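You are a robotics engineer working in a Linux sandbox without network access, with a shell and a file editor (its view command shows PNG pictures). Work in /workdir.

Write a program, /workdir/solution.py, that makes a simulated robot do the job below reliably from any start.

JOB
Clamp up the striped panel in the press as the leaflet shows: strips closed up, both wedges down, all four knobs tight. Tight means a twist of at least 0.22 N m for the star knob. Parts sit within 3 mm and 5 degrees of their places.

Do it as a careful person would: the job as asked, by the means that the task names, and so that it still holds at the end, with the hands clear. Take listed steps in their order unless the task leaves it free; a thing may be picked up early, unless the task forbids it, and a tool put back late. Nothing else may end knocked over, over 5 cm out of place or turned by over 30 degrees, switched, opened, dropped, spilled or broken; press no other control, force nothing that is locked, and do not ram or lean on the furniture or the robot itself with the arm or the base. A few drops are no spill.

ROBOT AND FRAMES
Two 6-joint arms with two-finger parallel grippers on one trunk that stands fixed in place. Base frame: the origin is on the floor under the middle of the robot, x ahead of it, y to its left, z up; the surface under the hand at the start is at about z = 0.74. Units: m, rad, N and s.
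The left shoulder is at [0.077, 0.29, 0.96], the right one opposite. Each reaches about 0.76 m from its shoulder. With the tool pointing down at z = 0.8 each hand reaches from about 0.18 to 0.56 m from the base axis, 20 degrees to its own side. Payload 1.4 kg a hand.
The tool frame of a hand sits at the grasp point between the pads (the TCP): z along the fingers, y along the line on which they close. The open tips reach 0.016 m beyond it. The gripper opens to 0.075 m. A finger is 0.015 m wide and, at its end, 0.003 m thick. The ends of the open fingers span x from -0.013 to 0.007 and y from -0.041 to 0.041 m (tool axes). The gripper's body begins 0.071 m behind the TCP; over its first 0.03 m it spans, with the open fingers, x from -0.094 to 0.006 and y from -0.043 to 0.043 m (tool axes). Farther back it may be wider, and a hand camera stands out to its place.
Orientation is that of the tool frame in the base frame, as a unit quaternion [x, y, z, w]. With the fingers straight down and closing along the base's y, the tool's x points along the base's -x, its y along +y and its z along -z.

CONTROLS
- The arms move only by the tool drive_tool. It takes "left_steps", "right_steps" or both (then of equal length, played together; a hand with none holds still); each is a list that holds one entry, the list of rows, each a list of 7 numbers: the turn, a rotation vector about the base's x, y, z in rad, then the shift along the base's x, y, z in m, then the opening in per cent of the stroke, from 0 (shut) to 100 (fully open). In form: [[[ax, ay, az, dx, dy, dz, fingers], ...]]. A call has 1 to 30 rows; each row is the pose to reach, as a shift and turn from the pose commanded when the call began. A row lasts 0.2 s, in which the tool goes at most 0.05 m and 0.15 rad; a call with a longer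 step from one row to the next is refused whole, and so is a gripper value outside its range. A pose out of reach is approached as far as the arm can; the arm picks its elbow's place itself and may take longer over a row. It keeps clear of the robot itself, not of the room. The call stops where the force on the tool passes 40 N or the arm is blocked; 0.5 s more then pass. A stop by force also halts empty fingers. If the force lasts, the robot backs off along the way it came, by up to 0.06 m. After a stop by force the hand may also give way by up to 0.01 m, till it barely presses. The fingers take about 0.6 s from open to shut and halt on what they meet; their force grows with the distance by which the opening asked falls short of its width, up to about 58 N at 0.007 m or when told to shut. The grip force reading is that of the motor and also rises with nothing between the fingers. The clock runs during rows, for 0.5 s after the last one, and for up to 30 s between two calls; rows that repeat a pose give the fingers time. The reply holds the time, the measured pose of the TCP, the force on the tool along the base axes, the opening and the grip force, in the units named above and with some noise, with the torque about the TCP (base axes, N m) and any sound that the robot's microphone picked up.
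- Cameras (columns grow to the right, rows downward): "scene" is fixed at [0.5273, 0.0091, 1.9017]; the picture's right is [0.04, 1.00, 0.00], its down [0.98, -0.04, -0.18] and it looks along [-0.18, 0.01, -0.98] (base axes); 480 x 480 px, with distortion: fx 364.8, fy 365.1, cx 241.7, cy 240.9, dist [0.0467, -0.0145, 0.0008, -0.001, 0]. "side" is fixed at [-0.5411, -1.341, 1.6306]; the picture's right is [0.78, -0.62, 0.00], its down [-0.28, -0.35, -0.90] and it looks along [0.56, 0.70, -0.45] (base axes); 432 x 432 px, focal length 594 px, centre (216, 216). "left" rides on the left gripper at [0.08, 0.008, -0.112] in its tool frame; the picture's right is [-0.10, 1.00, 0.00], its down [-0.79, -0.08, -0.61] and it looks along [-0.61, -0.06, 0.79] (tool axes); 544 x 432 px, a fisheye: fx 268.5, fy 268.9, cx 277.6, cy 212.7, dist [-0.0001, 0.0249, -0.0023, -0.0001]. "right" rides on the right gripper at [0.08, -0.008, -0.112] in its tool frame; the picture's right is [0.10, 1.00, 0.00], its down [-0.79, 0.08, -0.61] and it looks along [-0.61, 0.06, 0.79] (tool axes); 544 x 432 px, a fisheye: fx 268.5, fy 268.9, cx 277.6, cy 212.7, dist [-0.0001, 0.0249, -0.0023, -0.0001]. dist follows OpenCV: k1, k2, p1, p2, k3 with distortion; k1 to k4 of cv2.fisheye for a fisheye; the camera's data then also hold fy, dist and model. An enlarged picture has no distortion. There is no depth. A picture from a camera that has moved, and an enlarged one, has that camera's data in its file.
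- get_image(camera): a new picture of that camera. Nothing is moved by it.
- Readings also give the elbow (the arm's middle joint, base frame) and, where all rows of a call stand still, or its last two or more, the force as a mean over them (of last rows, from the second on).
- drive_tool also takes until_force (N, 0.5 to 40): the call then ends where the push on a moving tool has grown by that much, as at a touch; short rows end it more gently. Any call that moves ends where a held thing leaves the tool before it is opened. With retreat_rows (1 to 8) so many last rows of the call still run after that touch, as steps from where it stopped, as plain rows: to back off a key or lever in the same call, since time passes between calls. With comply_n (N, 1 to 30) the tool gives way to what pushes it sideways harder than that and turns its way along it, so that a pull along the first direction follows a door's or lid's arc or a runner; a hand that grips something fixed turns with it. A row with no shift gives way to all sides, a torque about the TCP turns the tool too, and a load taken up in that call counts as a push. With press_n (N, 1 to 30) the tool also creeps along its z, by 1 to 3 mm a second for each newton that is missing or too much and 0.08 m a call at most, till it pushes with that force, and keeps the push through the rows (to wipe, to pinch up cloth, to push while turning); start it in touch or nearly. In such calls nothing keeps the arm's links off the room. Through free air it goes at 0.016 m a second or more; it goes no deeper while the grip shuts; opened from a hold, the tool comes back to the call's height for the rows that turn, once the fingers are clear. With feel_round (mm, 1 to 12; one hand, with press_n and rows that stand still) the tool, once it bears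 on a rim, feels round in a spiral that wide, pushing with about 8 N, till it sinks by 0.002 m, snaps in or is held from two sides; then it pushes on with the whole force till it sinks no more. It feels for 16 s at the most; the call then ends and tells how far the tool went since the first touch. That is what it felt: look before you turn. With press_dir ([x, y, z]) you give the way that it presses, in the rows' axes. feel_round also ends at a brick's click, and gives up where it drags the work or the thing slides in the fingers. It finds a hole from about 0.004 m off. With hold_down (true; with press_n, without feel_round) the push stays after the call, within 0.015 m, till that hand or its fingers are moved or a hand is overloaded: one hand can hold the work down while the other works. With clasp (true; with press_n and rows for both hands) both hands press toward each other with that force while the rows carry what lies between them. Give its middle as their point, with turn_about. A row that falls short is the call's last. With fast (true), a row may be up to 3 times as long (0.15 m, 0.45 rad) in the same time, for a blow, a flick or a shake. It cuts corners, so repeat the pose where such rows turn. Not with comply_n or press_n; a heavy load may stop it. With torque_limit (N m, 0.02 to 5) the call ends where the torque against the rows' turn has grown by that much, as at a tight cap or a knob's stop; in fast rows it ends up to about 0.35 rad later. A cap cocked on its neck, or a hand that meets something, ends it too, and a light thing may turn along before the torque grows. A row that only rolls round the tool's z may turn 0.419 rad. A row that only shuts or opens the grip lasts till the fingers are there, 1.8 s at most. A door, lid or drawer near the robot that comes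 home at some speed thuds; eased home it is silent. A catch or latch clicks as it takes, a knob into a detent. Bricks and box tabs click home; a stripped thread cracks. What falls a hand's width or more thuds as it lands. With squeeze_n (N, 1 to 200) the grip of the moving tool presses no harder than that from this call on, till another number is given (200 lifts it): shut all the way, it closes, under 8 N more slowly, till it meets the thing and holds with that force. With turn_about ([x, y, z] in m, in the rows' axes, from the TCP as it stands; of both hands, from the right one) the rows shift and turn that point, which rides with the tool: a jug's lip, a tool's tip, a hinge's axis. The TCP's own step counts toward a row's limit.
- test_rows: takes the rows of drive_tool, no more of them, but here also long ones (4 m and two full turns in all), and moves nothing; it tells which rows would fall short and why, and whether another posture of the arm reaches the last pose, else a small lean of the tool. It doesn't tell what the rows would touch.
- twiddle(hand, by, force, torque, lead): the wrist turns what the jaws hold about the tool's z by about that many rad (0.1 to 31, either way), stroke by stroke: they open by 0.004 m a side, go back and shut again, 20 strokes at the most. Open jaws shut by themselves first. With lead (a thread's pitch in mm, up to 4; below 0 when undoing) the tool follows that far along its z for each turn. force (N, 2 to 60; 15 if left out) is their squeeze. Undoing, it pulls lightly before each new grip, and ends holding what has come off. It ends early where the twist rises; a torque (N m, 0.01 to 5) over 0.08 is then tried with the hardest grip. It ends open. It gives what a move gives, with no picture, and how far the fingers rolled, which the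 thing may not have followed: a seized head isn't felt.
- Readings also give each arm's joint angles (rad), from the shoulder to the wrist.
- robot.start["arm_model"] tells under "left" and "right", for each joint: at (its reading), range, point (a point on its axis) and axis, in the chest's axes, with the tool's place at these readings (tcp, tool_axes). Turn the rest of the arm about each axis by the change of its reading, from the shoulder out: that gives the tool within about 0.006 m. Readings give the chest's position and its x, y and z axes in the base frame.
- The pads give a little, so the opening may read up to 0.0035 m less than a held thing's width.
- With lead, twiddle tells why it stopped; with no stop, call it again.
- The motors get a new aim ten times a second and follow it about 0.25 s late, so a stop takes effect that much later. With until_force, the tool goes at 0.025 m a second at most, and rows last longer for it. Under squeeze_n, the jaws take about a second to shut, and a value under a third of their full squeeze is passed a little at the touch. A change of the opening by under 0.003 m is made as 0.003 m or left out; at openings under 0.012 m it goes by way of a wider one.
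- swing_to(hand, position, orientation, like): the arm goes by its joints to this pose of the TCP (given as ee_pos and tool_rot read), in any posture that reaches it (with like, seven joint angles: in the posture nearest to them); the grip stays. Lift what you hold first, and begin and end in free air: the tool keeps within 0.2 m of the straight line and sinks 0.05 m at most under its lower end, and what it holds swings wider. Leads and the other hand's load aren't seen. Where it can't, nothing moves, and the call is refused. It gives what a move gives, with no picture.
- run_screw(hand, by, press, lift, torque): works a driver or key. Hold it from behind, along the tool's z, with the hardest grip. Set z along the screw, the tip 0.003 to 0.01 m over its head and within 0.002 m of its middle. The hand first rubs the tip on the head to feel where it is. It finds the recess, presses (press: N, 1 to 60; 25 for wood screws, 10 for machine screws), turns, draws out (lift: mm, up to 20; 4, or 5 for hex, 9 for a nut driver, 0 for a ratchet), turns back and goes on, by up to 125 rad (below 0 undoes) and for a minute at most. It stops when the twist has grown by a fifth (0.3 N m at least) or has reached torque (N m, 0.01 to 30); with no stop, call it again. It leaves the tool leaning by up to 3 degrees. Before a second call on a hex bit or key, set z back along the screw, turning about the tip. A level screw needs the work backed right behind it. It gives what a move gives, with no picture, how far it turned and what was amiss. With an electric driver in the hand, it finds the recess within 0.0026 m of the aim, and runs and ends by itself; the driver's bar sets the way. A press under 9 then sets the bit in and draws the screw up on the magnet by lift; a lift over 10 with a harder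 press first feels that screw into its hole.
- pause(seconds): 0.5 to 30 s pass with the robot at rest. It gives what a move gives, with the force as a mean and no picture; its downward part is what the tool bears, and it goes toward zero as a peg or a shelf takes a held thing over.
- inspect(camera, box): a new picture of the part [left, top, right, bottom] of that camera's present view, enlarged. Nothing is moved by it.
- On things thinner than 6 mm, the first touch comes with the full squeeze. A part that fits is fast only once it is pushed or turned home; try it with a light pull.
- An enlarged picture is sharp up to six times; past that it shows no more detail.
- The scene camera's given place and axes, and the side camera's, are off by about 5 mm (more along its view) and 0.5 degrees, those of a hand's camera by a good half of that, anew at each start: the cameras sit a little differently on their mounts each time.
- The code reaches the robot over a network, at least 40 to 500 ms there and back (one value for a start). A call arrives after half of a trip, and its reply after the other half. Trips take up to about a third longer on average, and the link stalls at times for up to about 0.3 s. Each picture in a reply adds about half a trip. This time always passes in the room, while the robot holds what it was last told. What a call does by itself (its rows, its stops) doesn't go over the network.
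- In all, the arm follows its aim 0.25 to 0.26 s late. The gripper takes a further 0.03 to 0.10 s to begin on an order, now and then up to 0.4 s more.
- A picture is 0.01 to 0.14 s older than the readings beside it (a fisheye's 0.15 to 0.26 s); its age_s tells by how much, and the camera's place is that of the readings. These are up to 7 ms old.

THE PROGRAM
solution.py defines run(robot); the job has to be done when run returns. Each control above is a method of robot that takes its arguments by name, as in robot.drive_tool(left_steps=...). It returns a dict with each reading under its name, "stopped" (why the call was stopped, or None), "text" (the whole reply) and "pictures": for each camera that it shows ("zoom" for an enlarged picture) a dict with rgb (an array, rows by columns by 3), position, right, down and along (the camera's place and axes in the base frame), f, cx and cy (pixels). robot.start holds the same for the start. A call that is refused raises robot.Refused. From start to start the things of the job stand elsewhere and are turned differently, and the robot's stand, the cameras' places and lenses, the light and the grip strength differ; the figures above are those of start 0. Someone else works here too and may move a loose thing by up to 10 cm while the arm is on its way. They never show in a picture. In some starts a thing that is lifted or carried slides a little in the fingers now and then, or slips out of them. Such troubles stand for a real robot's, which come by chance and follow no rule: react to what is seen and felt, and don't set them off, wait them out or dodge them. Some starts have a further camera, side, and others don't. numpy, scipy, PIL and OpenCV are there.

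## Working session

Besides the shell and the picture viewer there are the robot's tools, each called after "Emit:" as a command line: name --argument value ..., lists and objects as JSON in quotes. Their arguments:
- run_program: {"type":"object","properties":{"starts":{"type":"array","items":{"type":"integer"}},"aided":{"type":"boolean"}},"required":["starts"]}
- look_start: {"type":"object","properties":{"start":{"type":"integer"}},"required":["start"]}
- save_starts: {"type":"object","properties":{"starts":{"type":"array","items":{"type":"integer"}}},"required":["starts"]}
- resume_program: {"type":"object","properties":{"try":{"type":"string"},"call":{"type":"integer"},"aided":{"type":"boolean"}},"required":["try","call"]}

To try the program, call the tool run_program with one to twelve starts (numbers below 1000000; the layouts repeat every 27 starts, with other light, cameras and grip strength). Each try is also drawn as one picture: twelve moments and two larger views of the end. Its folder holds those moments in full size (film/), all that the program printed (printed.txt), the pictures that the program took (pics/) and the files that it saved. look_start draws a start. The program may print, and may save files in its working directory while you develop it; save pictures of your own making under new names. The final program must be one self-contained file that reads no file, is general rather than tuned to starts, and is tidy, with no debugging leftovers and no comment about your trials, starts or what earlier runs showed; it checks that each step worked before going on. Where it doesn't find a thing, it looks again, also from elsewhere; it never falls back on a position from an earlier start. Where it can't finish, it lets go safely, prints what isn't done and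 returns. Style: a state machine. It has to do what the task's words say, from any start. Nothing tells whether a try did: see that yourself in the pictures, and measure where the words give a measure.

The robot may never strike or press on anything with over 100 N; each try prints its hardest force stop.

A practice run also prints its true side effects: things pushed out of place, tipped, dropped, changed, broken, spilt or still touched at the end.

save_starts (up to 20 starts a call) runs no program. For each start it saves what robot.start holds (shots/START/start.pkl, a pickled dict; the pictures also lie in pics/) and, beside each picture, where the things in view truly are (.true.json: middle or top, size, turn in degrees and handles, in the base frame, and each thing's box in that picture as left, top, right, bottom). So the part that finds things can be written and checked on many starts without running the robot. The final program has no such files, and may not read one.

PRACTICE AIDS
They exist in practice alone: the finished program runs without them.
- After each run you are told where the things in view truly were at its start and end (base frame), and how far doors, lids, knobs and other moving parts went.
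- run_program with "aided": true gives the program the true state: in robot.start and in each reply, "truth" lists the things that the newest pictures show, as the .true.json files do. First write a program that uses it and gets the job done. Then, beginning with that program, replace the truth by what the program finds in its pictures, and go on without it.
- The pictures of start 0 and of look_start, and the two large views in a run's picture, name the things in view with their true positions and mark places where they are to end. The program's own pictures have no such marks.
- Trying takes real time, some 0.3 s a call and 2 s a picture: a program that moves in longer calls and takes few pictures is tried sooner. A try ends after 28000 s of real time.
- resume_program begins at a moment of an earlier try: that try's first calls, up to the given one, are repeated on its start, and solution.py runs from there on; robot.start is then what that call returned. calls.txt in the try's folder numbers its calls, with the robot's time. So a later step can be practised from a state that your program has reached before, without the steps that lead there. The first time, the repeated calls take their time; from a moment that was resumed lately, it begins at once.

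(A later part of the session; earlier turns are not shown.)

```bash
cd /workdir; cat src/f_cell.py
```

```text
# ---------------------------------------------------------------- picking and carrying

PAD = np.array([0, 0, 0.008])
LEANS = (0.15, 0.3, 0.0, 0.45, -0.15, 0.6, 0.72, -0.3, 0.84, 0.93, 0.99, 1.05, 1.11)
LIKENESS = {"knob": 24, "wedge": 1, "wide ash": 1}
KNOB_WIDTH = 0.035
MEASURED = {"press", *WEIGHT}
SLIP = loose([0.002, 0.0005, 0.002], [0.02, 0.04, 0.012])
CLOSE = [190, 90, 370, 270]


def pad_pose(point, heading, lean):
    """The tool's pose that puts the middle of the fingertips at the point."""
    R = tool_axes(heading, lean)
    return Pose(point - R @ PAD, R)


class Grip:
    """A way to hold an upright thing: the tool's poses in its frame, one for each turn that leaves the thing alike.

    A rough grip serves only to bring the thing to a handier spot.
    """

    def __init__(self, kind, point, heading, lean, cost, rough=False):
        turns = LIKENESS.get(kind, 2)
        self.tools = [Pose.flat(0, 0, 0, 2 * np.pi * k / turns) @ pad_pose(np.array(point), heading, lean) for k in range(turns)]
        self.lean, self.cost, self.rough = lean, cost + 0.5 * LEANS.index(lean), rough
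        self.width = KNOB_WIDTH if kind == "knob" else np.ptp(SHAPES[kind].corners @ self.tools[0].R[:, 1])


def all_grips(kind):
    def short(by, heading, height):
        return -by * np.cos(heading), -by * np.sin(heading), height

    if kind == "knob":
        holds = [((0, 0, 0.0145), 0, 0), (short(0.003, 0, 0.017), 0, 10, True), (short(0.006, 0, 0.018), 0, 20, True)]
    elif kind == "wedge":
        holds = [((0, 0, 0.042), k * np.pi / 2, 9 * (k % 2)) for k in range(4)]
        holds += [(short(by, heading, height), heading, cost + 20 * abs(wrap(heading, np.pi / 2)), True) for heading in np.arange(32) * np.pi / 16
                  for by, height, cost in ((0, 0.043, 12), (0.004, 0.043, 16), (0.008, 0.044, 20), (0, 0.048, 28), (0.006, 0.048, 30))]
    else:
        holds = [(short(SHAPES[kind].high[0] - 0.087 + more, heading, 0.012), heading, cost)
                 for heading in (0, np.pi)[:3 - LIKENESS.get(kind, 2)] for more, cost in ((0, 0), (0.018, 1.5), (0.036, 4))]
    return sorted((Grip(kind, point, heading, lean, *rest) for point, heading, *rest in holds for lean in LEANS), key=lambda g: g.cost)


GRIPS = {kind: all_grips(kind) for kind in WEIGHT}


class Hold:
    """A grip as a hand can apply it at one place: the tool's pose on the thing, and the one it comes in with."""

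    def __init__(self, hand, grip, tool, taking, opening, cost):
        self.hand, self.grip, self.tool, self.taking, self.opening, self.cost = hand, grip, tool, taking, opening, cost


class Cell:
    """The bench with what is known to be on it, and the two hands that work there."""

    def __init__(self, robot):
        self.robot = robot
        self.hands = [Hand(robot, name) for name in SIDE]
        self.survey, self.things, self.press, self.wary = Survey(robot), [], None, True

    def lying_about(self):
        return [thing for thing in self.things if all(thing is not hand.held for hand in self.hands)]

    # ---- looking through a hand

    def look(self, hand, doubts=None, zoom=None):
        """Match a picture from the hand to the things; correct their places, the grasp and the arm's errors.

        The things named in the doubts, and the held one, are searched for more widely if they fit poorly.
        """
        time.sleep(0.25)
        views = [hand.picture()] + ([hand.picture(zoom)] if zoom else [])
        camera, spread = hand.camera_spread()
        tool, doubts = hand.tool, dict(doubts or {})
        items = {thing: Item(thing.shape, thing.pose, doubts.get(thing, thing.doubt), measured=thing.kind in MEASURED)
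                 for thing in self.lying_about() if np.linalg.norm(thing.middle - camera.p) < 0.28 + thing.shape.radius}
        if hand.held:
            pose = tool @ hand.grasp
            slip = np.block([[tool.R, skew(tool(PAD) - pose.p) @ tool.R], [np.zeros((3, 3)), tool.R]])
            doubts[hand.held] = slip @ hand.slip
            items[hand.held] = Item(hand.held.shape, pose, doubts[hand.held], rides=True)
        fingers = Item(hand_shape(hand.width), tool, rides=True, measured=False)
        match = Match(views, camera, spread, [*items.values(), fingers]).search()
        for thing, doubt in doubts.items():
            item = items[thing]
            if thing.kind == "wedge" and not thing.oriented and item.seen > 10:
                match.retry(item, [item.pose @ Pose.flat(0, 0, 0, k * np.pi / 2) for k in (1, 2, 3)], doubt * 0.5)
            if item.seen > 10 and (item.agree < 0.55 or item.firm < 0.25 and not (item.rides and thing.kind == "wedge")):
                note("  retry", thing.kind, item.agree, item.firm)  #D
                match.retry(item, [item.start], doubt * (5 if item.rides else 2.5))
        note("look", hand.name, "agree", match.agree, "cam", camera.twist_to(match.camera) * 1e3, [(t.kind, round(i.seen), round(float(i.agree), 2), round(float(i.firm), 2)) for t, i in items.items() if i.seen > 10])  #D
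        DEV.show(match)  #D
        steady = [item for thing, item in items.items() if not item.rides and item.seen > 10]
        if sum(item.seen * (item.agree - 0.5) for item in steady) < 0:
            raise Trouble(f"the {hand.name} camera does not show what was expected")
        hand.learn(match)
        for thing, item in items.items():
            item.found = item.seen > 10 and item.agree > 0.45
            if item.found and item.rides:
                note("  grasp change", hand.grasp.twist_to(tool.inv @ item.pose) * 1e3)  #D
                hand.grasp = tool.inv @ item.pose
            elif item.found:
                thing.pose, thing.sighted = item.pose, thing.sighted or item.seen > 50
        if hand.held and not items[hand.held].found:
            raise Trouble(f"the {hand.held.kind} is not seen in the fingers")
        return match, items

    def measure(self, hand, thing, doubt, zoom=None):
        """Look for the thing through the hand and correct its pose."""
        match, items = self.look(hand, {thing: doubt}, zoom)
        if not items[thing].found:
            raise Trouble(f"the {thing.kind} is not where it was expected")
        return match, items

    # ---- keeping clear

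    @staticmethod
    def bodies(tool, width, held, grasp):
        return [(hand_shape(round(width, 3)), tool)] + ([(held.shape, tool @ grasp)] if held else [])

    def clearance(self, tool, width, held=None, grasp=None, ignore=(), beyond=0.02):
        """The least gap from the hand, and from what it holds, to the bench and the things on it."""
        bodies = self.bodies(tool, width, held, grasp)
        things = [thing for thing in self.lying_about() if thing is not held and thing not in ignore]
        gaps = [thing.gap(shape, pose, beyond) for shape, pose in bodies for thing in things]
        return min([beyond] + gaps + [pose(shape.corners)[:, 2].min() - BENCH for shape, pose in bodies])

    def raised(self, hand, pose, height):
        """The pose lifted by the height, and drawn toward the shoulder if the arm needs that."""
        inward = unit((shoulder(hand.side) - pose.p) * [1, 1, 0])
        for back in (0, 0.1, 0.3, 0.6, 1.0):
            above = pose.shifted(height * (Z + back * inward))
            if hand.solve(above, -0.02) is not None:
                return above
        return None

    def route(self, hand, goal):
        """Joint angles up, across and down to the goal: well clear of everything, but for its two ends."""
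        start, width = hand.tool, hand.width if hand.held else hand.opening

        def gaps(q):
            return self.clearance(hand.tool_at(q), width, hand.held, hand.grasp), hand.trunk_gap(q, hand.held, hand.grasp)

        def safe(q):
            tool = hand.tool_at(q)
            away = min(np.linalg.norm((tool.p - end.p)[:2]) + 0.1 * np.linalg.norm(end.twist_to(tool)[3:]) for end in (start, goal))
            lowest = min(pose(shape.corners)[:, 2].min() for shape, pose in self.bodies(tool, width, hand.held, hand.grasp))
            gap, trunk = gaps(q)
            return gap >= min(0.018, needed + 0.15 * away) and trunk >= needed and lowest - BENCH >= min(0.052, away)

        needed = min(0.012, 0.7 * min(gaps(hand.solve(goal, -0.04))))
        least = min(0.001, min(gaps(hand.q)) - 0.001)
        for height in (0, 0.03, 0.06, 0.09, 0.12, 0.16, 0.2, 0.25):
            level = min(start.p[2], goal.p[2]) + height
            over_start = self.raised(hand, start, max(level - start.p[2], 0))
            over_goal = self.raised(hand, goal, max(level - goal.p[2], 0.012))
            if over_start is None or over_goal is None:
                continue
            up, down = hand.line(start, [over_start], 0.025), hand.line(over_goal, [goal], 0.012)
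            if up is None or down is None:
                continue
            a, b = up[-1], hand.solve(over_goal, -0.04)
            n = int(max(np.abs(b - a).max() / 0.11, np.linalg.norm(over_goal.p - over_start.p) / 0.03)) + 1
            across = [a + (b - a) * k / (2 * n) for k in range(2 * n + 1)]
            if all(map(safe, across)) and all(min(gaps(q)) > least for q in up[1:] + down):
                return up + across[2::2] + down
        raise Trouble(f"no clear way for the {hand.name} arm")

    def travel(self, hand, goal):
        for other in self.hands:
            if other is not hand:
                self.retire(other)
        if hand.solve(goal, -0.04) is None:
            raise Trouble(f"the {hand.name} arm cannot reach")
        hand.follow(self.route(hand, goal))

    def rise(self, hand, height, **options):
        above = self.raised(hand, hand.tool, height)
        if above is not None and height > 0:
            hand.move(above, **{"step": 0.012, **options})

    def retire(self, hand):
        """Lift the hand clear of everything and park it."""
        if not hand.parked:
            try:
                hand.follow(self.route(hand, hand.tool_at(inverse(hand.side, hand.rest))))
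            except Trouble:
                self.rise(hand, BENCH + 0.17 - hand.tool.p[2], step=0.03)
            hand.park()

    # ---- grasping

    def reaches(self, hand, tool):
        """Whether the hand can come straight down to this pose."""
        low = hand.solve(tool, 0.02)
        high = None if low is None else hand.solve(tool.shifted(0.035 * Z), 0.0)
        return high is not None and min(hand.trunk_gap(low), hand.trunk_gap(high)) > 0.004

    def find_hold(self, hand, thing, pose, grip, taking):
        """The handiest way for the hand to take the thing at that pose with this grip, or to leave it there."""
        spares = ((0.016, 0.003), (0.011, 0.0025), (0.008, -0.0006 if grip.rough else 0.0012)) if taking else ((0.007, 0.002),)
        for tilt in (0, 0.14, -0.14, 0.28, -0.28) if taking and thing.shape.radius > 0.1 else (0,):
            tilted = [tool.nudged(np.r_[0.014 * abs(tilt) * Z, tilt * np.cross(tool.R[:, 1], Z)], tool(PAD)) for tool in grip.tools]
            rooms = [joint_room(hand.solve(pose @ tool)) for tool in tilted]
            for k in np.argsort(rooms)[::-1]:
                tool = pose @ tilted[k]
                if rooms[k] > 0.02 and self.reaches(hand, tool):
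                    for spare, margin in spares:
                        if all(self.clearance(tool.shifted(h * Z), grip.width + spare, ignore=[thing], beyond=0.004) > margin for h in (0, 0.02)):
                            stretch = max(1.2 - hand.solve(tool)[2], 0) * (2 if taking else 10)
                            cost = 40 * abs(tilt) + 12 * max(0.3 - rooms[k], 0) + 500 * (spares[0][0] - spare) + stretch
                            return Hold(hand, grip, grip.tools[k], tilted[k], grip.width + spare, cost)
        return None

    def plan(self, things, goal):
        """The next carry (thing, hold, place, hold there) toward the goal: straight to it, or to a spot for a new grip."""
        if not things:
            raise Trouble("a part is not to be found")
        kind = things[0].kind
        ends = [end for hand in self.hands for grip in GRIPS[kind]
                if not grip.rough and (end := self.find_hold(hand, things[0], goal, grip, False))]

        def best(thing, pose, ends):
            """The cheapest (cost, hold, end) that takes the thing at the pose with the hand and grip of one of the ends."""
            found = (np.inf, None, None)
            for end in sorted(ends, key=lambda end: end.cost + end.grip.cost):
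                if end.cost + end.grip.cost < found[0] and (hold := self.find_hold(end.hand, thing, pose, end.grip, True)):
                    found = min(found, (end.cost + end.grip.cost + hold.cost, hold, end), key=lambda e: e[0])
            return found

        (cost, hold, end), thing = min(((best(thing, thing.pose, ends), thing) for thing in things), key=lambda e: e[0][0])
        if hold:
            return thing, hold, goal, end
        options = []
        for thing in things:
            holds = (hold for grip in GRIPS[kind] for hand in self.hands if (hold := self.find_hold(hand, thing, thing.pose, grip, True)))
            holds = sorted(islice(holds, 24), key=lambda hold: hold.cost + hold.grip.cost)
            found = 0
            for spot in self.free_spots(thing) if holds else ():
                first = next(((hold, end) for hold in holds[:12] if (end := self.find_hold(hold.hand, thing, spot, hold.grip, False))), None)
                onward = best(thing, spot, ends)[0] if first else np.inf
                if onward < np.inf:
                    hold, end = first
                    cost = hold.cost + hold.grip.cost + end.cost + 2 * onward + 10 * np.linalg.norm(spot.p - thing.pose.p)
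                    options.append((cost, len(options), thing, hold, spot, end))
                    if (found := found + 1) == 8:
                        break
        if not options:
            raise Trouble(f"no way to bring a {kind} to its place")
        return min(options)[2:]

    def free_spots(self, thing):
        """Places on the bench with room round them, the nearest first."""
        others = [other for other in self.lying_about() if other is not thing]
        origin = self.press.pose.p
        places = [np.array([x, y, BENCH]) for x in np.arange(0.27, 0.63, 0.05) for y in np.arange(-0.45, 0.46, 0.05)]
        for place in sorted(places, key=lambda place: np.linalg.norm(place - thing.pose.p) + 0.7 * np.linalg.norm(place - origin)):
            for yaw in np.arange(0, 2 * np.pi / LIKENESS.get(thing.kind, 2) - 0.01, np.pi / 4):
                spot = Pose.flat(*place, yaw)
                corners = spot(thing.shape.corners)
                if (depth_in(corners, self.survey.mat).min() > 0.02 and corners[:, 0].min() > 0.2
                        and all(other.gap(thing.shape, spot, 0.025) >= 0.025 for other in others)):
                    yield spot

    def pick(self, thing, hold):
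        """Look at the thing from just above and take it; false if it lies otherwise than the hold was planned for."""
        hand, planned = hold.hand, thing.pose
        hand.opening = hold.opening
        self.travel(hand, (planned @ hold.taking).shifted(0.035 * Z))
        _, items = self.measure(hand, thing, lying(0.003, 0.002 / thing.shape.radius))
        if thing.kind == "knob":
            back = Pose(R=thing.pose.R.T @ planned.R)
            hold.tool, hold.taking, planned = back @ hold.tool, back @ hold.taking, planned @ back.inv
        thing.oriented = thing.oriented or thing.kind == "wedge"
        note("pick", thing.kind, "seen off", planned.twist_to(thing.pose) * 1e3, round(items[thing].quality, 2))  #D
        tool = thing.pose @ hold.taking
        for other, item in items.items():
            if self.wary and item.seen > 60 and item.agree < 0.25 and other.gap(hand_shape(hand.width), tool, 0.08) < 0.08:
                self.wary = False
                raise Trouble(f"a {other.kind} has been moved")
        change = planned.twist_to(thing.pose)
        if np.linalg.norm(change[:3]) > 0.01 or np.linalg.norm(change[3:]) > 0.3 or hand.solve(tool, -0.03) is None:
            return False
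        hand.move(tool.shifted(0.02 * Z), tool.shifted(0.008 * Z))
        hand.arrive(tool, tool.shifted(0.008 * Z))
        hand.set_opening(0)
        note("gripped", thing.kind, hand.width, hold.grip.width, "off", tool.inv(hand.tool.p) * 1e3)  #D
        if abs(hand.width - hold.grip.width + 0.0015) > (0.012 if hold.grip.rough else 0.0035):
            raise Trouble(f"the fingers missed the {thing.kind}")
        grasp = hand.tool.inv @ thing.pose
        hand.held, hand.grasp = thing, Pose(grasp.p * [1, 0, 1] + hold.tool.inv.p * Y, hold.tool.inv.R)
        hand.slip = np.c_[SLIP, np.r_[0, 0, 0, 0.2 * hold.tool.R[2]]] if hold.grip.rough or thing.kind == "knob" else SLIP
        self.wary = True
        self.rise(hand, 0.025)
        self.look(hand, zoom=CLOSE if thing.shape.radius < 0.1 else None)
        hand.slip = 0.4 * hand.slip
        return True

    def release(self, hand, spare=0.010):
        hand.held.pose = hand.tool @ hand.grasp
        hand.held = None
        hand.set_opening(hand.width + spare)

    def hover(self, hand, pose, zoom=None):
        """Bring the held thing to the pose and see how it lies in the fingers; go on until the two agree."""
        for _ in range(3):
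            self.travel(hand, pose @ hand.grasp.inv)
            self.look(hand, zoom=zoom)
            if np.linalg.norm((hand.tool @ hand.grasp)(hand.held.shape.corners) - pose(hand.held.shape.corners), axis=1).max() < 0.008:
                return

    def set_down(self, hand, spot):
        """Stand the held thing on the bench."""
        thing = hand.held
        self.travel(hand, spot.shifted(0.015 * Z) @ hand.grasp.inv)
        tool = hand.tool.shifted(-0.015 * Z)
        with suppress(Trouble):
            self.look(hand)
        turned = tool @ hand.grasp
        spot = Pose.flat(*turned.p[:2], BENCH, turned.yaw)
        hand.move(*[spot.shifted(h * Z) @ hand.grasp.inv for h in (0.008, -0.001)], step=0.004, learn=0)
        self.release(hand)
        thing.pose, thing.sighted = Pose.flat(*thing.pose.p[:2], BENCH, thing.pose.yaw), False
        self.rise(hand, 0.035)

    def put_aside(self, hand):
        """Stand the held thing on the nearest free spot that the hand can reach with it."""
        thing, turns = hand.held, LIKENESS.get(hand.held.kind, 2)
        thing.pose = hand.tool @ hand.grasp
        for spot in self.free_spots(thing):
            for place in (spot @ Pose.flat(0, 0, 0, 2 * np.pi * k / turns) for k in range(turns)):
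                tool = place @ hand.grasp.inv
                if hand.solve(tool, 0.15) is not None and self.reaches(hand, tool) and self.clearance(tool.shifted(0.005 * Z), hand.width + 0.012) > 0.002:
                    return self.set_down(hand, place)
        drop = next(h for h in np.arange(0, 0.5, 0.002) if self.clearance(hand.tool.shifted(-h * Z), hand.width, thing, hand.grasp) < 0.001)
        hand.move(hand.tool.shifted(-drop * Z), learn=0)
        self.release(hand)

    def find_groove(self, strip):
        """Look at a long side of a wide ash strip, and turn its frame so that the groove lies at -y."""
        along = np.arange(-0.11, 0.11, 0.002)
        for offset, side in ((0.15, 1), (0.15, -1), (0.09, 1), (0.09, -1), (0.22, 1), (0.22, -1)):
            face = np.array([[(x, side * strip.shape.high[1], z) for x in along] for z in (0.0035, 0.0075, 0.009, 0.0105, 0.0148)])
            point = strip.pose((0, side * offset, 0.075))
            stands = ((hand, pad_pose(point + 0.03 * unit((point - shoulder(hand.side)) * [1, 1, 0]), heading, lean))
                      for lean in (0.15, 0.45, 0.72) for hand in sorted(self.hands, key=lambda hand: -hand.side * point[1])
                      for heading in wrap(strip.pose.yaw, np.pi) + np.array([0, np.pi]))
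            hand, tool = next(((hand, tool) for hand, tool in stands
                               if self.reaches(hand, tool) and self.clearance(tool, STROKE) > 0.015), (None, None))
            if hand is None:
                continue
            hand.opening = STROKE
            self.travel(hand, tool)
            match, items = self.measure(hand, strip, lying(0.003, 0.02), hand.box_round(strip.middle, 200))
            shade = match.brightness(items[strip].local(face))
            shade = shade[:, ~np.isnan(shade).any(0)]
            note("GROOVE", side, offset, shade.shape[1], np.median(shade, 1) if shade.size else None, np.degrees(strip.pose.yaw), strip.pose.p)  #D
            if shade.shape[1] > 30:
                groove = np.median(shade[1:4].min(0) / shade[[0, 4]].mean(0))
                note("  ratio", groove)  #D
                if not 0.85 < groove < 0.9:
                    if (groove < 0.85) == (side > 0):
                        strip.pose = strip.pose @ Pose.flat(0, 0, 0, np.pi)
                    strip.oriented = True
                    return
        raise Trouble("the groove of a wide ash strip cannot be seen")

    def fetch(self, things, goal):
        """Take one of the things so that it can go to the goal; gives the hand and the thing's pose there."""
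        for _ in range(8):
            thing, hold, place, end = self.plan(things, goal)
            if thing.kind == "wide ash" and not thing.oriented:
                self.find_groove(thing)
                continue
            note("FETCH", thing.kind, hold.hand.name, "lean", hold.grip.lean, "rough" * hold.grip.rough, "cost", hold.cost, end.cost, thing.pose.p, "direct" if place is goal else (place.p, place.yaw))  #D
            if self.pick(thing, hold):
                there = place @ end.tool @ hold.tool.inv
                if place is goal:
                    return hold.hand, there
                self.set_down(hold.hand, there)
                things = [thing]
        raise Trouble(f"the {things[0].kind} does not get to its place")
```

```bash
cd /workdir; cat src/a_base.py src/b_kin.py
```

```text
import time
from contextlib import suppress
from enum import Enum, auto
from itertools import islice

import cv2
import numpy as np
from scipy.spatial import ConvexHull
from scipy.spatial.transform import Rotation

cv2.setNumThreads(1)
np.set_printoptions(precision=2, suppress=True, linewidth=220)  #D
def note(*a): print(*[round(float(x), 4) if isinstance(x, (float, np.floating)) else x for x in a], file=open("notes.txt", "a"))  #D

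# ---------------------------------------------------------------- geometry

X, Y, Z = np.eye(3)
BENCH = 0.74


def rot(v):
    return cv2.Rodrigues(np.asarray(v, float))[0]


def rotvec(R):
    return Rotation.from_matrix(R).as_rotvec()


def wrap(a, period=2 * np.pi):
    return (a + period / 2) % period - period / 2


def skew(v):
    return np.array([[0, -v[2], v[1]], [v[2], 0, -v[0]], [-v[1], v[0], 0]])


def unit(v):
    return v / np.linalg.norm(v, axis=-1, keepdims=True)


class Pose:
    """A rigid placement; `a @ b` chains two, `a(points)` maps points."""

    def __init__(self, p=(0, 0, 0), R=np.eye(3)):
        self.p, self.R = np.array(p, float), np.array(R, float)

    @staticmethod
    def flat(x, y, z, yaw=0.0):
        return Pose((x, y, z), rot(Z * yaw))

    def __matmul__(self, other):
        return Pose(self.p + self.R @ other.p, self.R @ other.R)

    def __call__(self, points):
        return np.asarray(points, float) @ self.R.T + self.p

    @property
    def inv(self):
        return Pose(-self.R.T @ self.p, self.R.T)

    @property
    def yaw(self):
        return np.arctan2(self.R[1, 0], self.R[0, 0])

    @property
    def tilt(self):
        return np.arccos(np.clip(self.R[2, 2], -1, 1))

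    def shifted(self, d):
        return Pose(self.p + d, self.R)

    def nudged(self, twist, pivot=None):
        """Shift by twist[:3] and turn by twist[3:] about the pivot, in the outer frame's axes."""
        pivot = self.p if pivot is None else pivot
        M = rot(twist[3:])
        return Pose(pivot + M @ (self.p - pivot) + twist[:3], M @ self.R)

    @staticmethod
    def of(twist):
        return Pose(twist[:3], rot(twist[3:]))

    def twist_to(self, other):
        return np.r_[other.p - self.p, rotvec(other.R @ self.R.T)]


def tool_axes(heading, lean=0.0):
    """Jaws level and across the heading; the fingers lean from straight down toward the heading."""
    return rot(Z * heading) @ rot(-Y * lean) @ np.diag([-1.0, 1.0, -1.0])


# ---------------------------------------------------------------- shapes

BOX_EDGES = [(0, 1), (2, 3), (4, 5), (6, 7), (0, 2), (1, 3), (4, 6), (5, 7), (0, 4), (1, 5), (2, 6), (3, 7)]


def box(x0, x1, y0, y1, z0, z1):
    return np.array([[x, y, z] for x in (x0, x1) for y in (y0, y1) for z in (z0, z1)], float)


def ring(x, y, z, r, n=16):
    a = np.arange(n) * 2 * np.pi / n
    return np.c_[x + r * np.cos(a), y + r * np.sin(a), np.full(n, z)]


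def post(x, y, r, z0, z1):
    return np.r_[ring(x, y, z0, r, 10), ring(x, y, z1, r, 10)]


def faces(corners):
    """The planes (normal, offset) round the convex solid with these corners."""
    return np.unique(np.round(ConvexHull(corners).equations, 7), axis=0)


def depth_in(points, solid):
    """Positive inside the solid, negative outside."""
    return -(points @ solid[:, :3].T + solid[:, 3]).max(-1)


def line_samples(a, b, step):
    a, d = np.asarray(a, float), np.subtract(b, a)
    n = max(2, int(np.linalg.norm(d) / step))
    return a + np.outer((np.arange(n) + 0.5) / n, d), np.tile(unit(d), (n, 1))


def loop_samples(points):
    return points, unit(np.roll(points, -1, 0) - np.roll(points, 1, 0))


class Shape:
    """Convex solids, and points with tangents on the edges that a camera can see; rims show only in outline."""

    def __init__(self, boxes=(), curves=(), studs=(), solids=(), rims=(), step=0.004):
        self.studs, self.rims = studs, rims
        self.solids = [faces(corners) for corners in boxes]
        parts = [self._real(*line_samples(c[a], c[b], step)) for c in boxes for a, b in BOX_EDGES] + list(curves)
        self.P, self.T = (np.concatenate(x) for x in zip(*parts))
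        others = [post(x, y, r * 0.97, z0, z1) for x, y, r, z0, z1 in studs] + list(solids)
        self.solids += [faces(corners) for corners in others]
        self.pieces = list(boxes) + others
        self.corners = np.concatenate(self.pieces)
        self.skin = np.concatenate([self.corners, self.P] + [P for P, _ in rims])
        self.low, self.high = self.corners.min(0), self.corners.max(0)
        self.middle = (self.low + self.high) / 2
        self.radius = np.linalg.norm(self.corners - self.middle, axis=1).max()

    def _real(self, P, T):
        """Drop edge points that lie inside the union of the boxes or on a flat part of its skin."""
        u = unit(np.cross(T, [0.36, 0.48, 0.8]))
        a = (np.arange(16) * np.pi / 8 + 0.1)[:, None, None]
        around = P + 3e-4 * (np.cos(a) * u + np.sin(a) * np.cross(T, u))
        filled = np.any([depth_in(around, s) > 0 for s in self.solids], 0).sum(0)
        keep = (np.abs(filled - 8) > 1) & (filled < 15)
        return P[keep], T[keep]

    def edges(self, eye):
        """The fixed edges and the outlines of the round studs as seen from the eye."""
        parts = [(self.P, self.T)]
        for P, T in self.rims:
            outline = ~self.hides(P, 2 * P - eye)
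            parts.append((P[outline], T[outline]))
        for x, y, r, z0, z1 in self.studs:
            toward = np.arctan2(eye[1] - y, eye[0] - x)
            half = np.arccos(r / max(np.hypot(eye[0] - x, eye[1] - y), 1.01 * r))
            for a in (toward - half, toward + half):
                u, v = x + r * np.cos(a), y + r * np.sin(a)
                parts.append(line_samples((u, v, z0), (u, v, z1), 0.0025))
        return tuple(np.concatenate(x) for x in zip(*parts))

    def gap(self, points, beyond):
        """About how near the points come to this shape; anything over `beyond` is not told apart."""
        points = points[np.all((points > self.low - beyond) & (points < self.high + beyond), 1)]
        return min(beyond, *(-depth_in(points, s).max() for s in self.solids)) if len(points) else beyond

    def hides(self, points, eye):
        """Which of the points this shape covers from the eye (all in its own frame)."""
        D = eye - points
        along = np.clip(((self.middle - points) * D).sum(1) / (D * D).sum(1), 0, 1)
        near = np.flatnonzero(np.linalg.norm(points + along[:, None] * D - self.middle, axis=1) < self.radius)
        covered = np.zeros(len(points), bool)
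        for solid in self.solids if len(near) else ():
            if np.any(depth_in(eye, solid) > 0):
                continue
            height = points[near] @ solid[:, :3].T + solid[:, 3] + 1e-4
            slope = D[near] @ solid[:, :3].T
            slope[np.abs(slope) < 1e-12] = 1e-12
            t = -height / slope
            covered[near] |= np.where(slope < 0, t, 0).max(1).clip(0) < np.where(slope > 0, t, 1).min(1).clip(None, 1)
        return covered


def gap_between(shape, other, pose, beyond):
    """About how near another shape, at that pose in this one's frame, comes to it."""
    middle = pose(other.middle)
    if np.linalg.norm(middle - np.clip(middle, shape.low, shape.high)) > other.radius + beyond:
        return beyond
    return min(shape.gap(pose(other.skin), beyond), other.gap(pose.inv(shape.skin), beyond))


# The press's frame: origin on the bench amid the studs, x toward the fence.
RUNNER_TOP, PANEL_TOP, BAR_TOP, STUD_TOP = 0.032, 0.050, 0.070, 0.084
FENCE_X, RAIL_END_X, RAIL_Y = 0.1085, -0.084, 0.1212
STUD_X, STUD_Y, SLOT_Y = 0.1213, 0.0551, 0.1002
STRIP_HALF, STRIP_HEIGHT, TONGUE = 0.120, 0.018, 0.004


def press_shape():
    boxes = [box(-0.1362, 0.1360, -0.1422, 0.1422, 0, 0.012), box(FENCE_X, 0.1345, -0.1362, 0.1362, 0.012, 0.047)]
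    curves, studs = [], []
    for s in (-1, 1):
        block = box(-0.1343, -0.1030, s * 0.0821, s * 0.1182, 0.012, 0.0472)
        block[[5, 7], 0] = -0.1085
        boxes += [block,
                  box(RAIL_END_X, FENCE_X, s * RAIL_Y, s * 0.1362, 0.012, 0.041),
                  box(-0.1103, FENCE_X, s * STUD_Y - 0.013, s * STUD_Y + 0.013, 0.012, RUNNER_TOP),
                  box(-0.1343, -0.1103, s * STUD_Y - 0.013, s * STUD_Y + 0.013, 0.012, 0.047)]
        for e in (-1, 1):
            studs.append((e * STUD_X, s * STUD_Y, 0.004, 0.047, STUD_TOP - 0.001))
            curves += [loop_samples(ring(e * STUD_X, s * STUD_Y, STUD_TOP, 0.003, 8)),
                       loop_samples(ring(e * 0.0902, s * 0.0221, 0.01201, 0.0038, 8))]
    return Shape(boxes, curves, studs)


def strip_shape(width, tongues=False):
    """Along x, standing on z = 0; the width is that of the top face."""
    boxes = [box(-STRIP_HALF, STRIP_HALF, -width / 2, width / 2, 0, STRIP_HEIGHT)]
    if tongues:
        boxes.append(box(-STRIP_HALF, STRIP_HALF, -width / 2 - TONGUE, width / 2 + TONGUE, 0.006, 0.012))
    return Shape(boxes)


def bar_shape():
    holes = [loop_samples(ring(e * STUD_X, 0, 0.02001, 0.005, 14)) for e in (-1, 1)]
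    return Shape([box(-0.136, 0.136, -0.013, 0.013, 0, 0.020)], holes)


def wedge_shape():
    """The upright face looks along +x, the sloping one along -x."""
    body = box(-0.0135, 0.0135, -0.015, 0.015, 0, 0.045)
    body[[0, 2], 0] = -0.0065
    return Shape([body], step=0.002)


def knob_shape():
    """A lobe points along x."""
    a = np.arange(42) * np.pi / 21
    r = 0.0175 + 0.0013 * np.cos(6 * a)
    stars = [np.c_[r * np.cos(a), r * np.sin(a), np.full(len(a), z)] for z in (0.0105, 0.0203)]
    return Shape(curves=[loop_samples(ring(0, 0, 0.02201, r, n)) for r, n in ((0.00624, 24), (0.0043, 20))],
                 rims=[loop_samples(c) for c in stars + [ring(0, 0, 0.02201, 0.0161, 30), ring(0, 0, 0, 0.010, 32)]],
                 studs=[(0, 0, 0.010, 0, 0.0105)], solids=[post(0, 0, 0.0165, 0.0105, 0.0219)])


def leaflet_shape():
    """The sheet's foot lies along y; it leans back toward +x on its stand."""
    sheet = np.array([[0, -0.209, 0.004], [0, 0.209, 0.004], [0.15, 0.209, 0.268], [0.15, -0.209, 0.268]])
    return Shape(curves=[line_samples(a, b, 0.006) for a, b in zip(sheet, np.roll(sheet, 1, 0))],
                 solids=[np.r_[sheet, box(0, 0.193, -0.209, 0.209, 0, 0.001)]])


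SHAPES = {"press": press_shape(), "leaflet": leaflet_shape(), "wide ash": strip_shape(0.036), "narrow ash": strip_shape(0.026),
          "wide walnut": strip_shape(0.028, True), "narrow walnut": strip_shape(0.020, True),
          "bar": bar_shape(), "wedge": wedge_shape(), "knob": knob_shape()}


# ---------------------------------------------------------------- pictures

class View:
    """One picture with its lens; points are given in the camera's own frame."""

    def __init__(self, picture):
        u, _, v = np.linalg.svd(np.array([picture["right"], picture["down"], picture["along"]], float).T)
        self.given = Pose(picture["position"], u @ v)
        self.rgb = np.asarray(picture["rgb"])
        self.focal = np.array([picture["f"], picture.get("fy", picture["f"])], float)
        self.centre = np.array([picture["cx"], picture["cy"]], float)
        self.dist = np.array(picture.get("dist", np.zeros(5)), float)
        self.fisheye = picture.get("model") == "fisheye"
        self.size = np.array(self.rgb.shape[1::-1])
        self._smooth = self._maps = None

    def pixels(self, C):
        k, xy = self.dist, C[..., :2]
        if self.fisheye:
            r = np.linalg.norm(xy, axis=-1)
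            t = np.arctan2(r, C[..., 2])
            s = t * t
            n = xy * (t * (1 + s * (k[0] + s * (k[1] + s * (k[2] + s * k[3])))) / np.maximum(r, 1e-9))[..., None]
        else:
            n = xy / np.maximum(C[..., 2:], 1e-4)
            s = np.minimum((n * n).sum(-1, keepdims=True), 2)
            n = n * (1 + s * (k[0] + s * (k[1] + s * k[4])) + 2 * (n @ k[[3, 2]])[..., None]) + s * k[[3, 2]]
        return n * self.focal + self.centre

    def shows(self, C, margin=4):
        uv = self.pixels(C)
        inside = (C[..., 2] > 0.01) & np.all((uv > margin) & (uv < self.size - 1 - margin), -1)
        return inside & (np.linalg.norm(uv - self.centre, axis=-1) < 1.1 * self.focal[0]) if self.fisheye else inside

    def gradient(self, C):
        """Pixels per metre of a point's motion: N x 2 x 3."""
        uv = self.pixels(C)
        return np.stack([(self.pixels(C + 1e-5 * e) - uv) / 1e-5 for e in (X, Y, Z)], -1)

    @property
    def smooth(self):
        if self._smooth is None:
            self._smooth = cv2.GaussianBlur(np.sqrt(self.rgb.astype(np.float32) + 8) * 16, (0, 0), 0.7)
        return self._smooth

    @property
    def edge_maps(self):
        """For each of eight normal directions, the distance to the nearest edge that has it."""
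        if self._maps is None:
            image = cv2.GaussianBlur(self.smooth, (0, 0), 0.8)
            gx, gy = cv2.Sobel(image, -1, 1, 0), cv2.Sobel(image, -1, 0, 1)
            size = np.hypot(gx, gy)
            best = size.argmax(2)[..., None]
            gx, gy = (np.take_along_axis(g, best, 2)[..., 0] for g in (gx, gy))
            low = max(12.0, 3.0 * np.percentile(size.max(2), 30))
            edge = cv2.Canny(gx.astype(np.int16), gy.astype(np.int16), low, 1.8 * low, L2gradient=True) > 0
            direction = np.arctan2(gy, gx) * 8 / np.pi
            self._maps = np.stack([cv2.distanceTransform(
                np.uint8(~(edge & (np.abs(wrap(direction - k, 8)) < 1.1))), cv2.DIST_L2, 3) for k in range(8)])
        return self._maps

    def edge_peaks(self, uv, normal, reach, keep=3):
        """Offsets and strengths of the clearest colour steps along each normal."""
        s = np.arange(-reach - 1.5, reach + 1.51, 0.5)
        along = np.c_[-normal[:, 1], normal[:, 0]]
        profile = 0
        for side in (-1.5, 0, 1.5):
            g = ((uv + side * along)[:, None] + s[:, None] * normal[:, None]).astype(np.float32)
            profile = profile + cv2.remap(self.smooth, g[..., 0], g[..., 1], cv2.INTER_CUBIC, borderMode=cv2.BORDER_REPLICATE)
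        step = np.linalg.norm(profile[:, 2:] - profile[:, :-2], axis=2) / 5.2
        a, b, c = step[:, :-2], step[:, 1:-1], step[:, 2:]
        strength = np.where((b > a) & (b >= c) & (b > 2.5), b, 0)
        offset = s[2:-2] + np.clip(0.25 * (a - c) / np.minimum(a - 2 * b + c, -1e-6), -0.5, 0.5)
        order = np.argsort(-strength, 1)[:, :keep]
        return np.take_along_axis(offset, order, 1), np.take_along_axis(strength, order, 1)


# ---------------------------------------------------------------- kinematics

SIDE = {"left": 1, "right": -1}
SHOULDER_X, SHOULDER_Y, SHOULDER_Z, SHOULDER_OUT = 0.06, 0.30, 0.96, 0.02
UPPER_ARM, FOREARM, WRIST, HAND = 0.264, np.array([0.245, 0, 0.06]), 0.074, np.array([0.1664, 0, -0.044])
FLANGE_TO_TOOL = np.array([[0, 0, 1.0], [0, 1, 0], [-1, 0, 0]])
JOINT_LOW = np.array([-2.4, -1.4, 0.42, -1.48, 0.10, -2.0])
JOINT_HIGH = np.array([2.4, 2.0, 2.9, 1.48, 3.04, 2.0])


def shoulder(side):
    return np.array([SHOULDER_X, side * SHOULDER_Y, SHOULDER_Z])


def chain(side, q):
    """The tool's pose, and a point on and the axis of each of the six joints."""
    R1 = rot(-side * q[0] * Z)
    R2 = R1 @ rot(q[1] * Y)
    R3 = R2 @ rot((q[2] - np.pi / 2) * Y)
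    R4 = R3 @ rot(q[3] * Y)
    R5 = R4 @ rot(side * (q[4] - np.pi / 2) * Z)
    R6 = R5 @ rot(-side * q[5] * X)
    points = np.cumsum([shoulder(side), R1[:, 0] * SHOULDER_OUT, R2[:, 2] * UPPER_ARM, R3 @ FOREARM, R4[:, 0] * WRIST, 0 * X], 0)
    axes = np.array([-side * Z, R1[:, 1], R1[:, 1], R1[:, 1], side * R4[:, 2], -side * R5[:, 0]])
    return Pose(points[5] + R6 @ HAND, R6 @ FLANGE_TO_TOOL), points, axes


def forward(side, q):
    return chain(side, q)[0]


def jacobian(side, q):
    tool, points, axes = chain(side, q)
    return np.r_[np.cross(axes, tool.p - points).T, axes.T]


def inverse(side, tool):
    """The joint angles for a tool pose, elbow up, or None if the arm is too short."""
    flange = tool.R @ FLANGE_TO_TOOL.T
    wrist = tool.p - flange @ HAND - shoulder(side)
    swing = np.arctan2(wrist[1], wrist[0])
    R1 = rot(swing * Z)
    pointing = R1.T @ flange[:, 0]
    pitch, sway = np.arctan2(-pointing[2], pointing[0]), np.arcsin(np.clip(pointing[1], -1, 1))
    out = np.hypot(wrist[0], wrist[1]) - SHOULDER_OUT - WRIST * np.cos(pitch)
    up = wrist[2] + WRIST * np.sin(pitch)
    forearm = np.linalg.norm(FOREARM)
    cosine = (out * out + up * up - UPPER_ARM ** 2 - forearm ** 2) / (2 * UPPER_ARM * forearm)
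    if abs(cosine) > 1:
        return None
    bend = np.arccos(cosine)
    q2 = np.arctan2(out, up) - np.arctan2(forearm * np.sin(bend), UPPER_ARM + forearm * cosine)
    q3 = bend + np.arctan2(FOREARM[2], FOREARM[0])
    roll = (R1 @ rot(pitch * Y) @ rot(sway * Z)).T @ flange
    return np.array([-side * swing, q2, q3, pitch - q2 - q3 + np.pi / 2, np.pi / 2 + side * sway,
                     -side * np.arctan2(roll[2, 1], roll[1, 1])])


def joint_room(q):
    """How far the posture is from the nearest joint limit; negative beyond it."""
    return -1.0 if q is None else min((q - JOINT_LOW).min(), (JOINT_HIGH - q).min())
```

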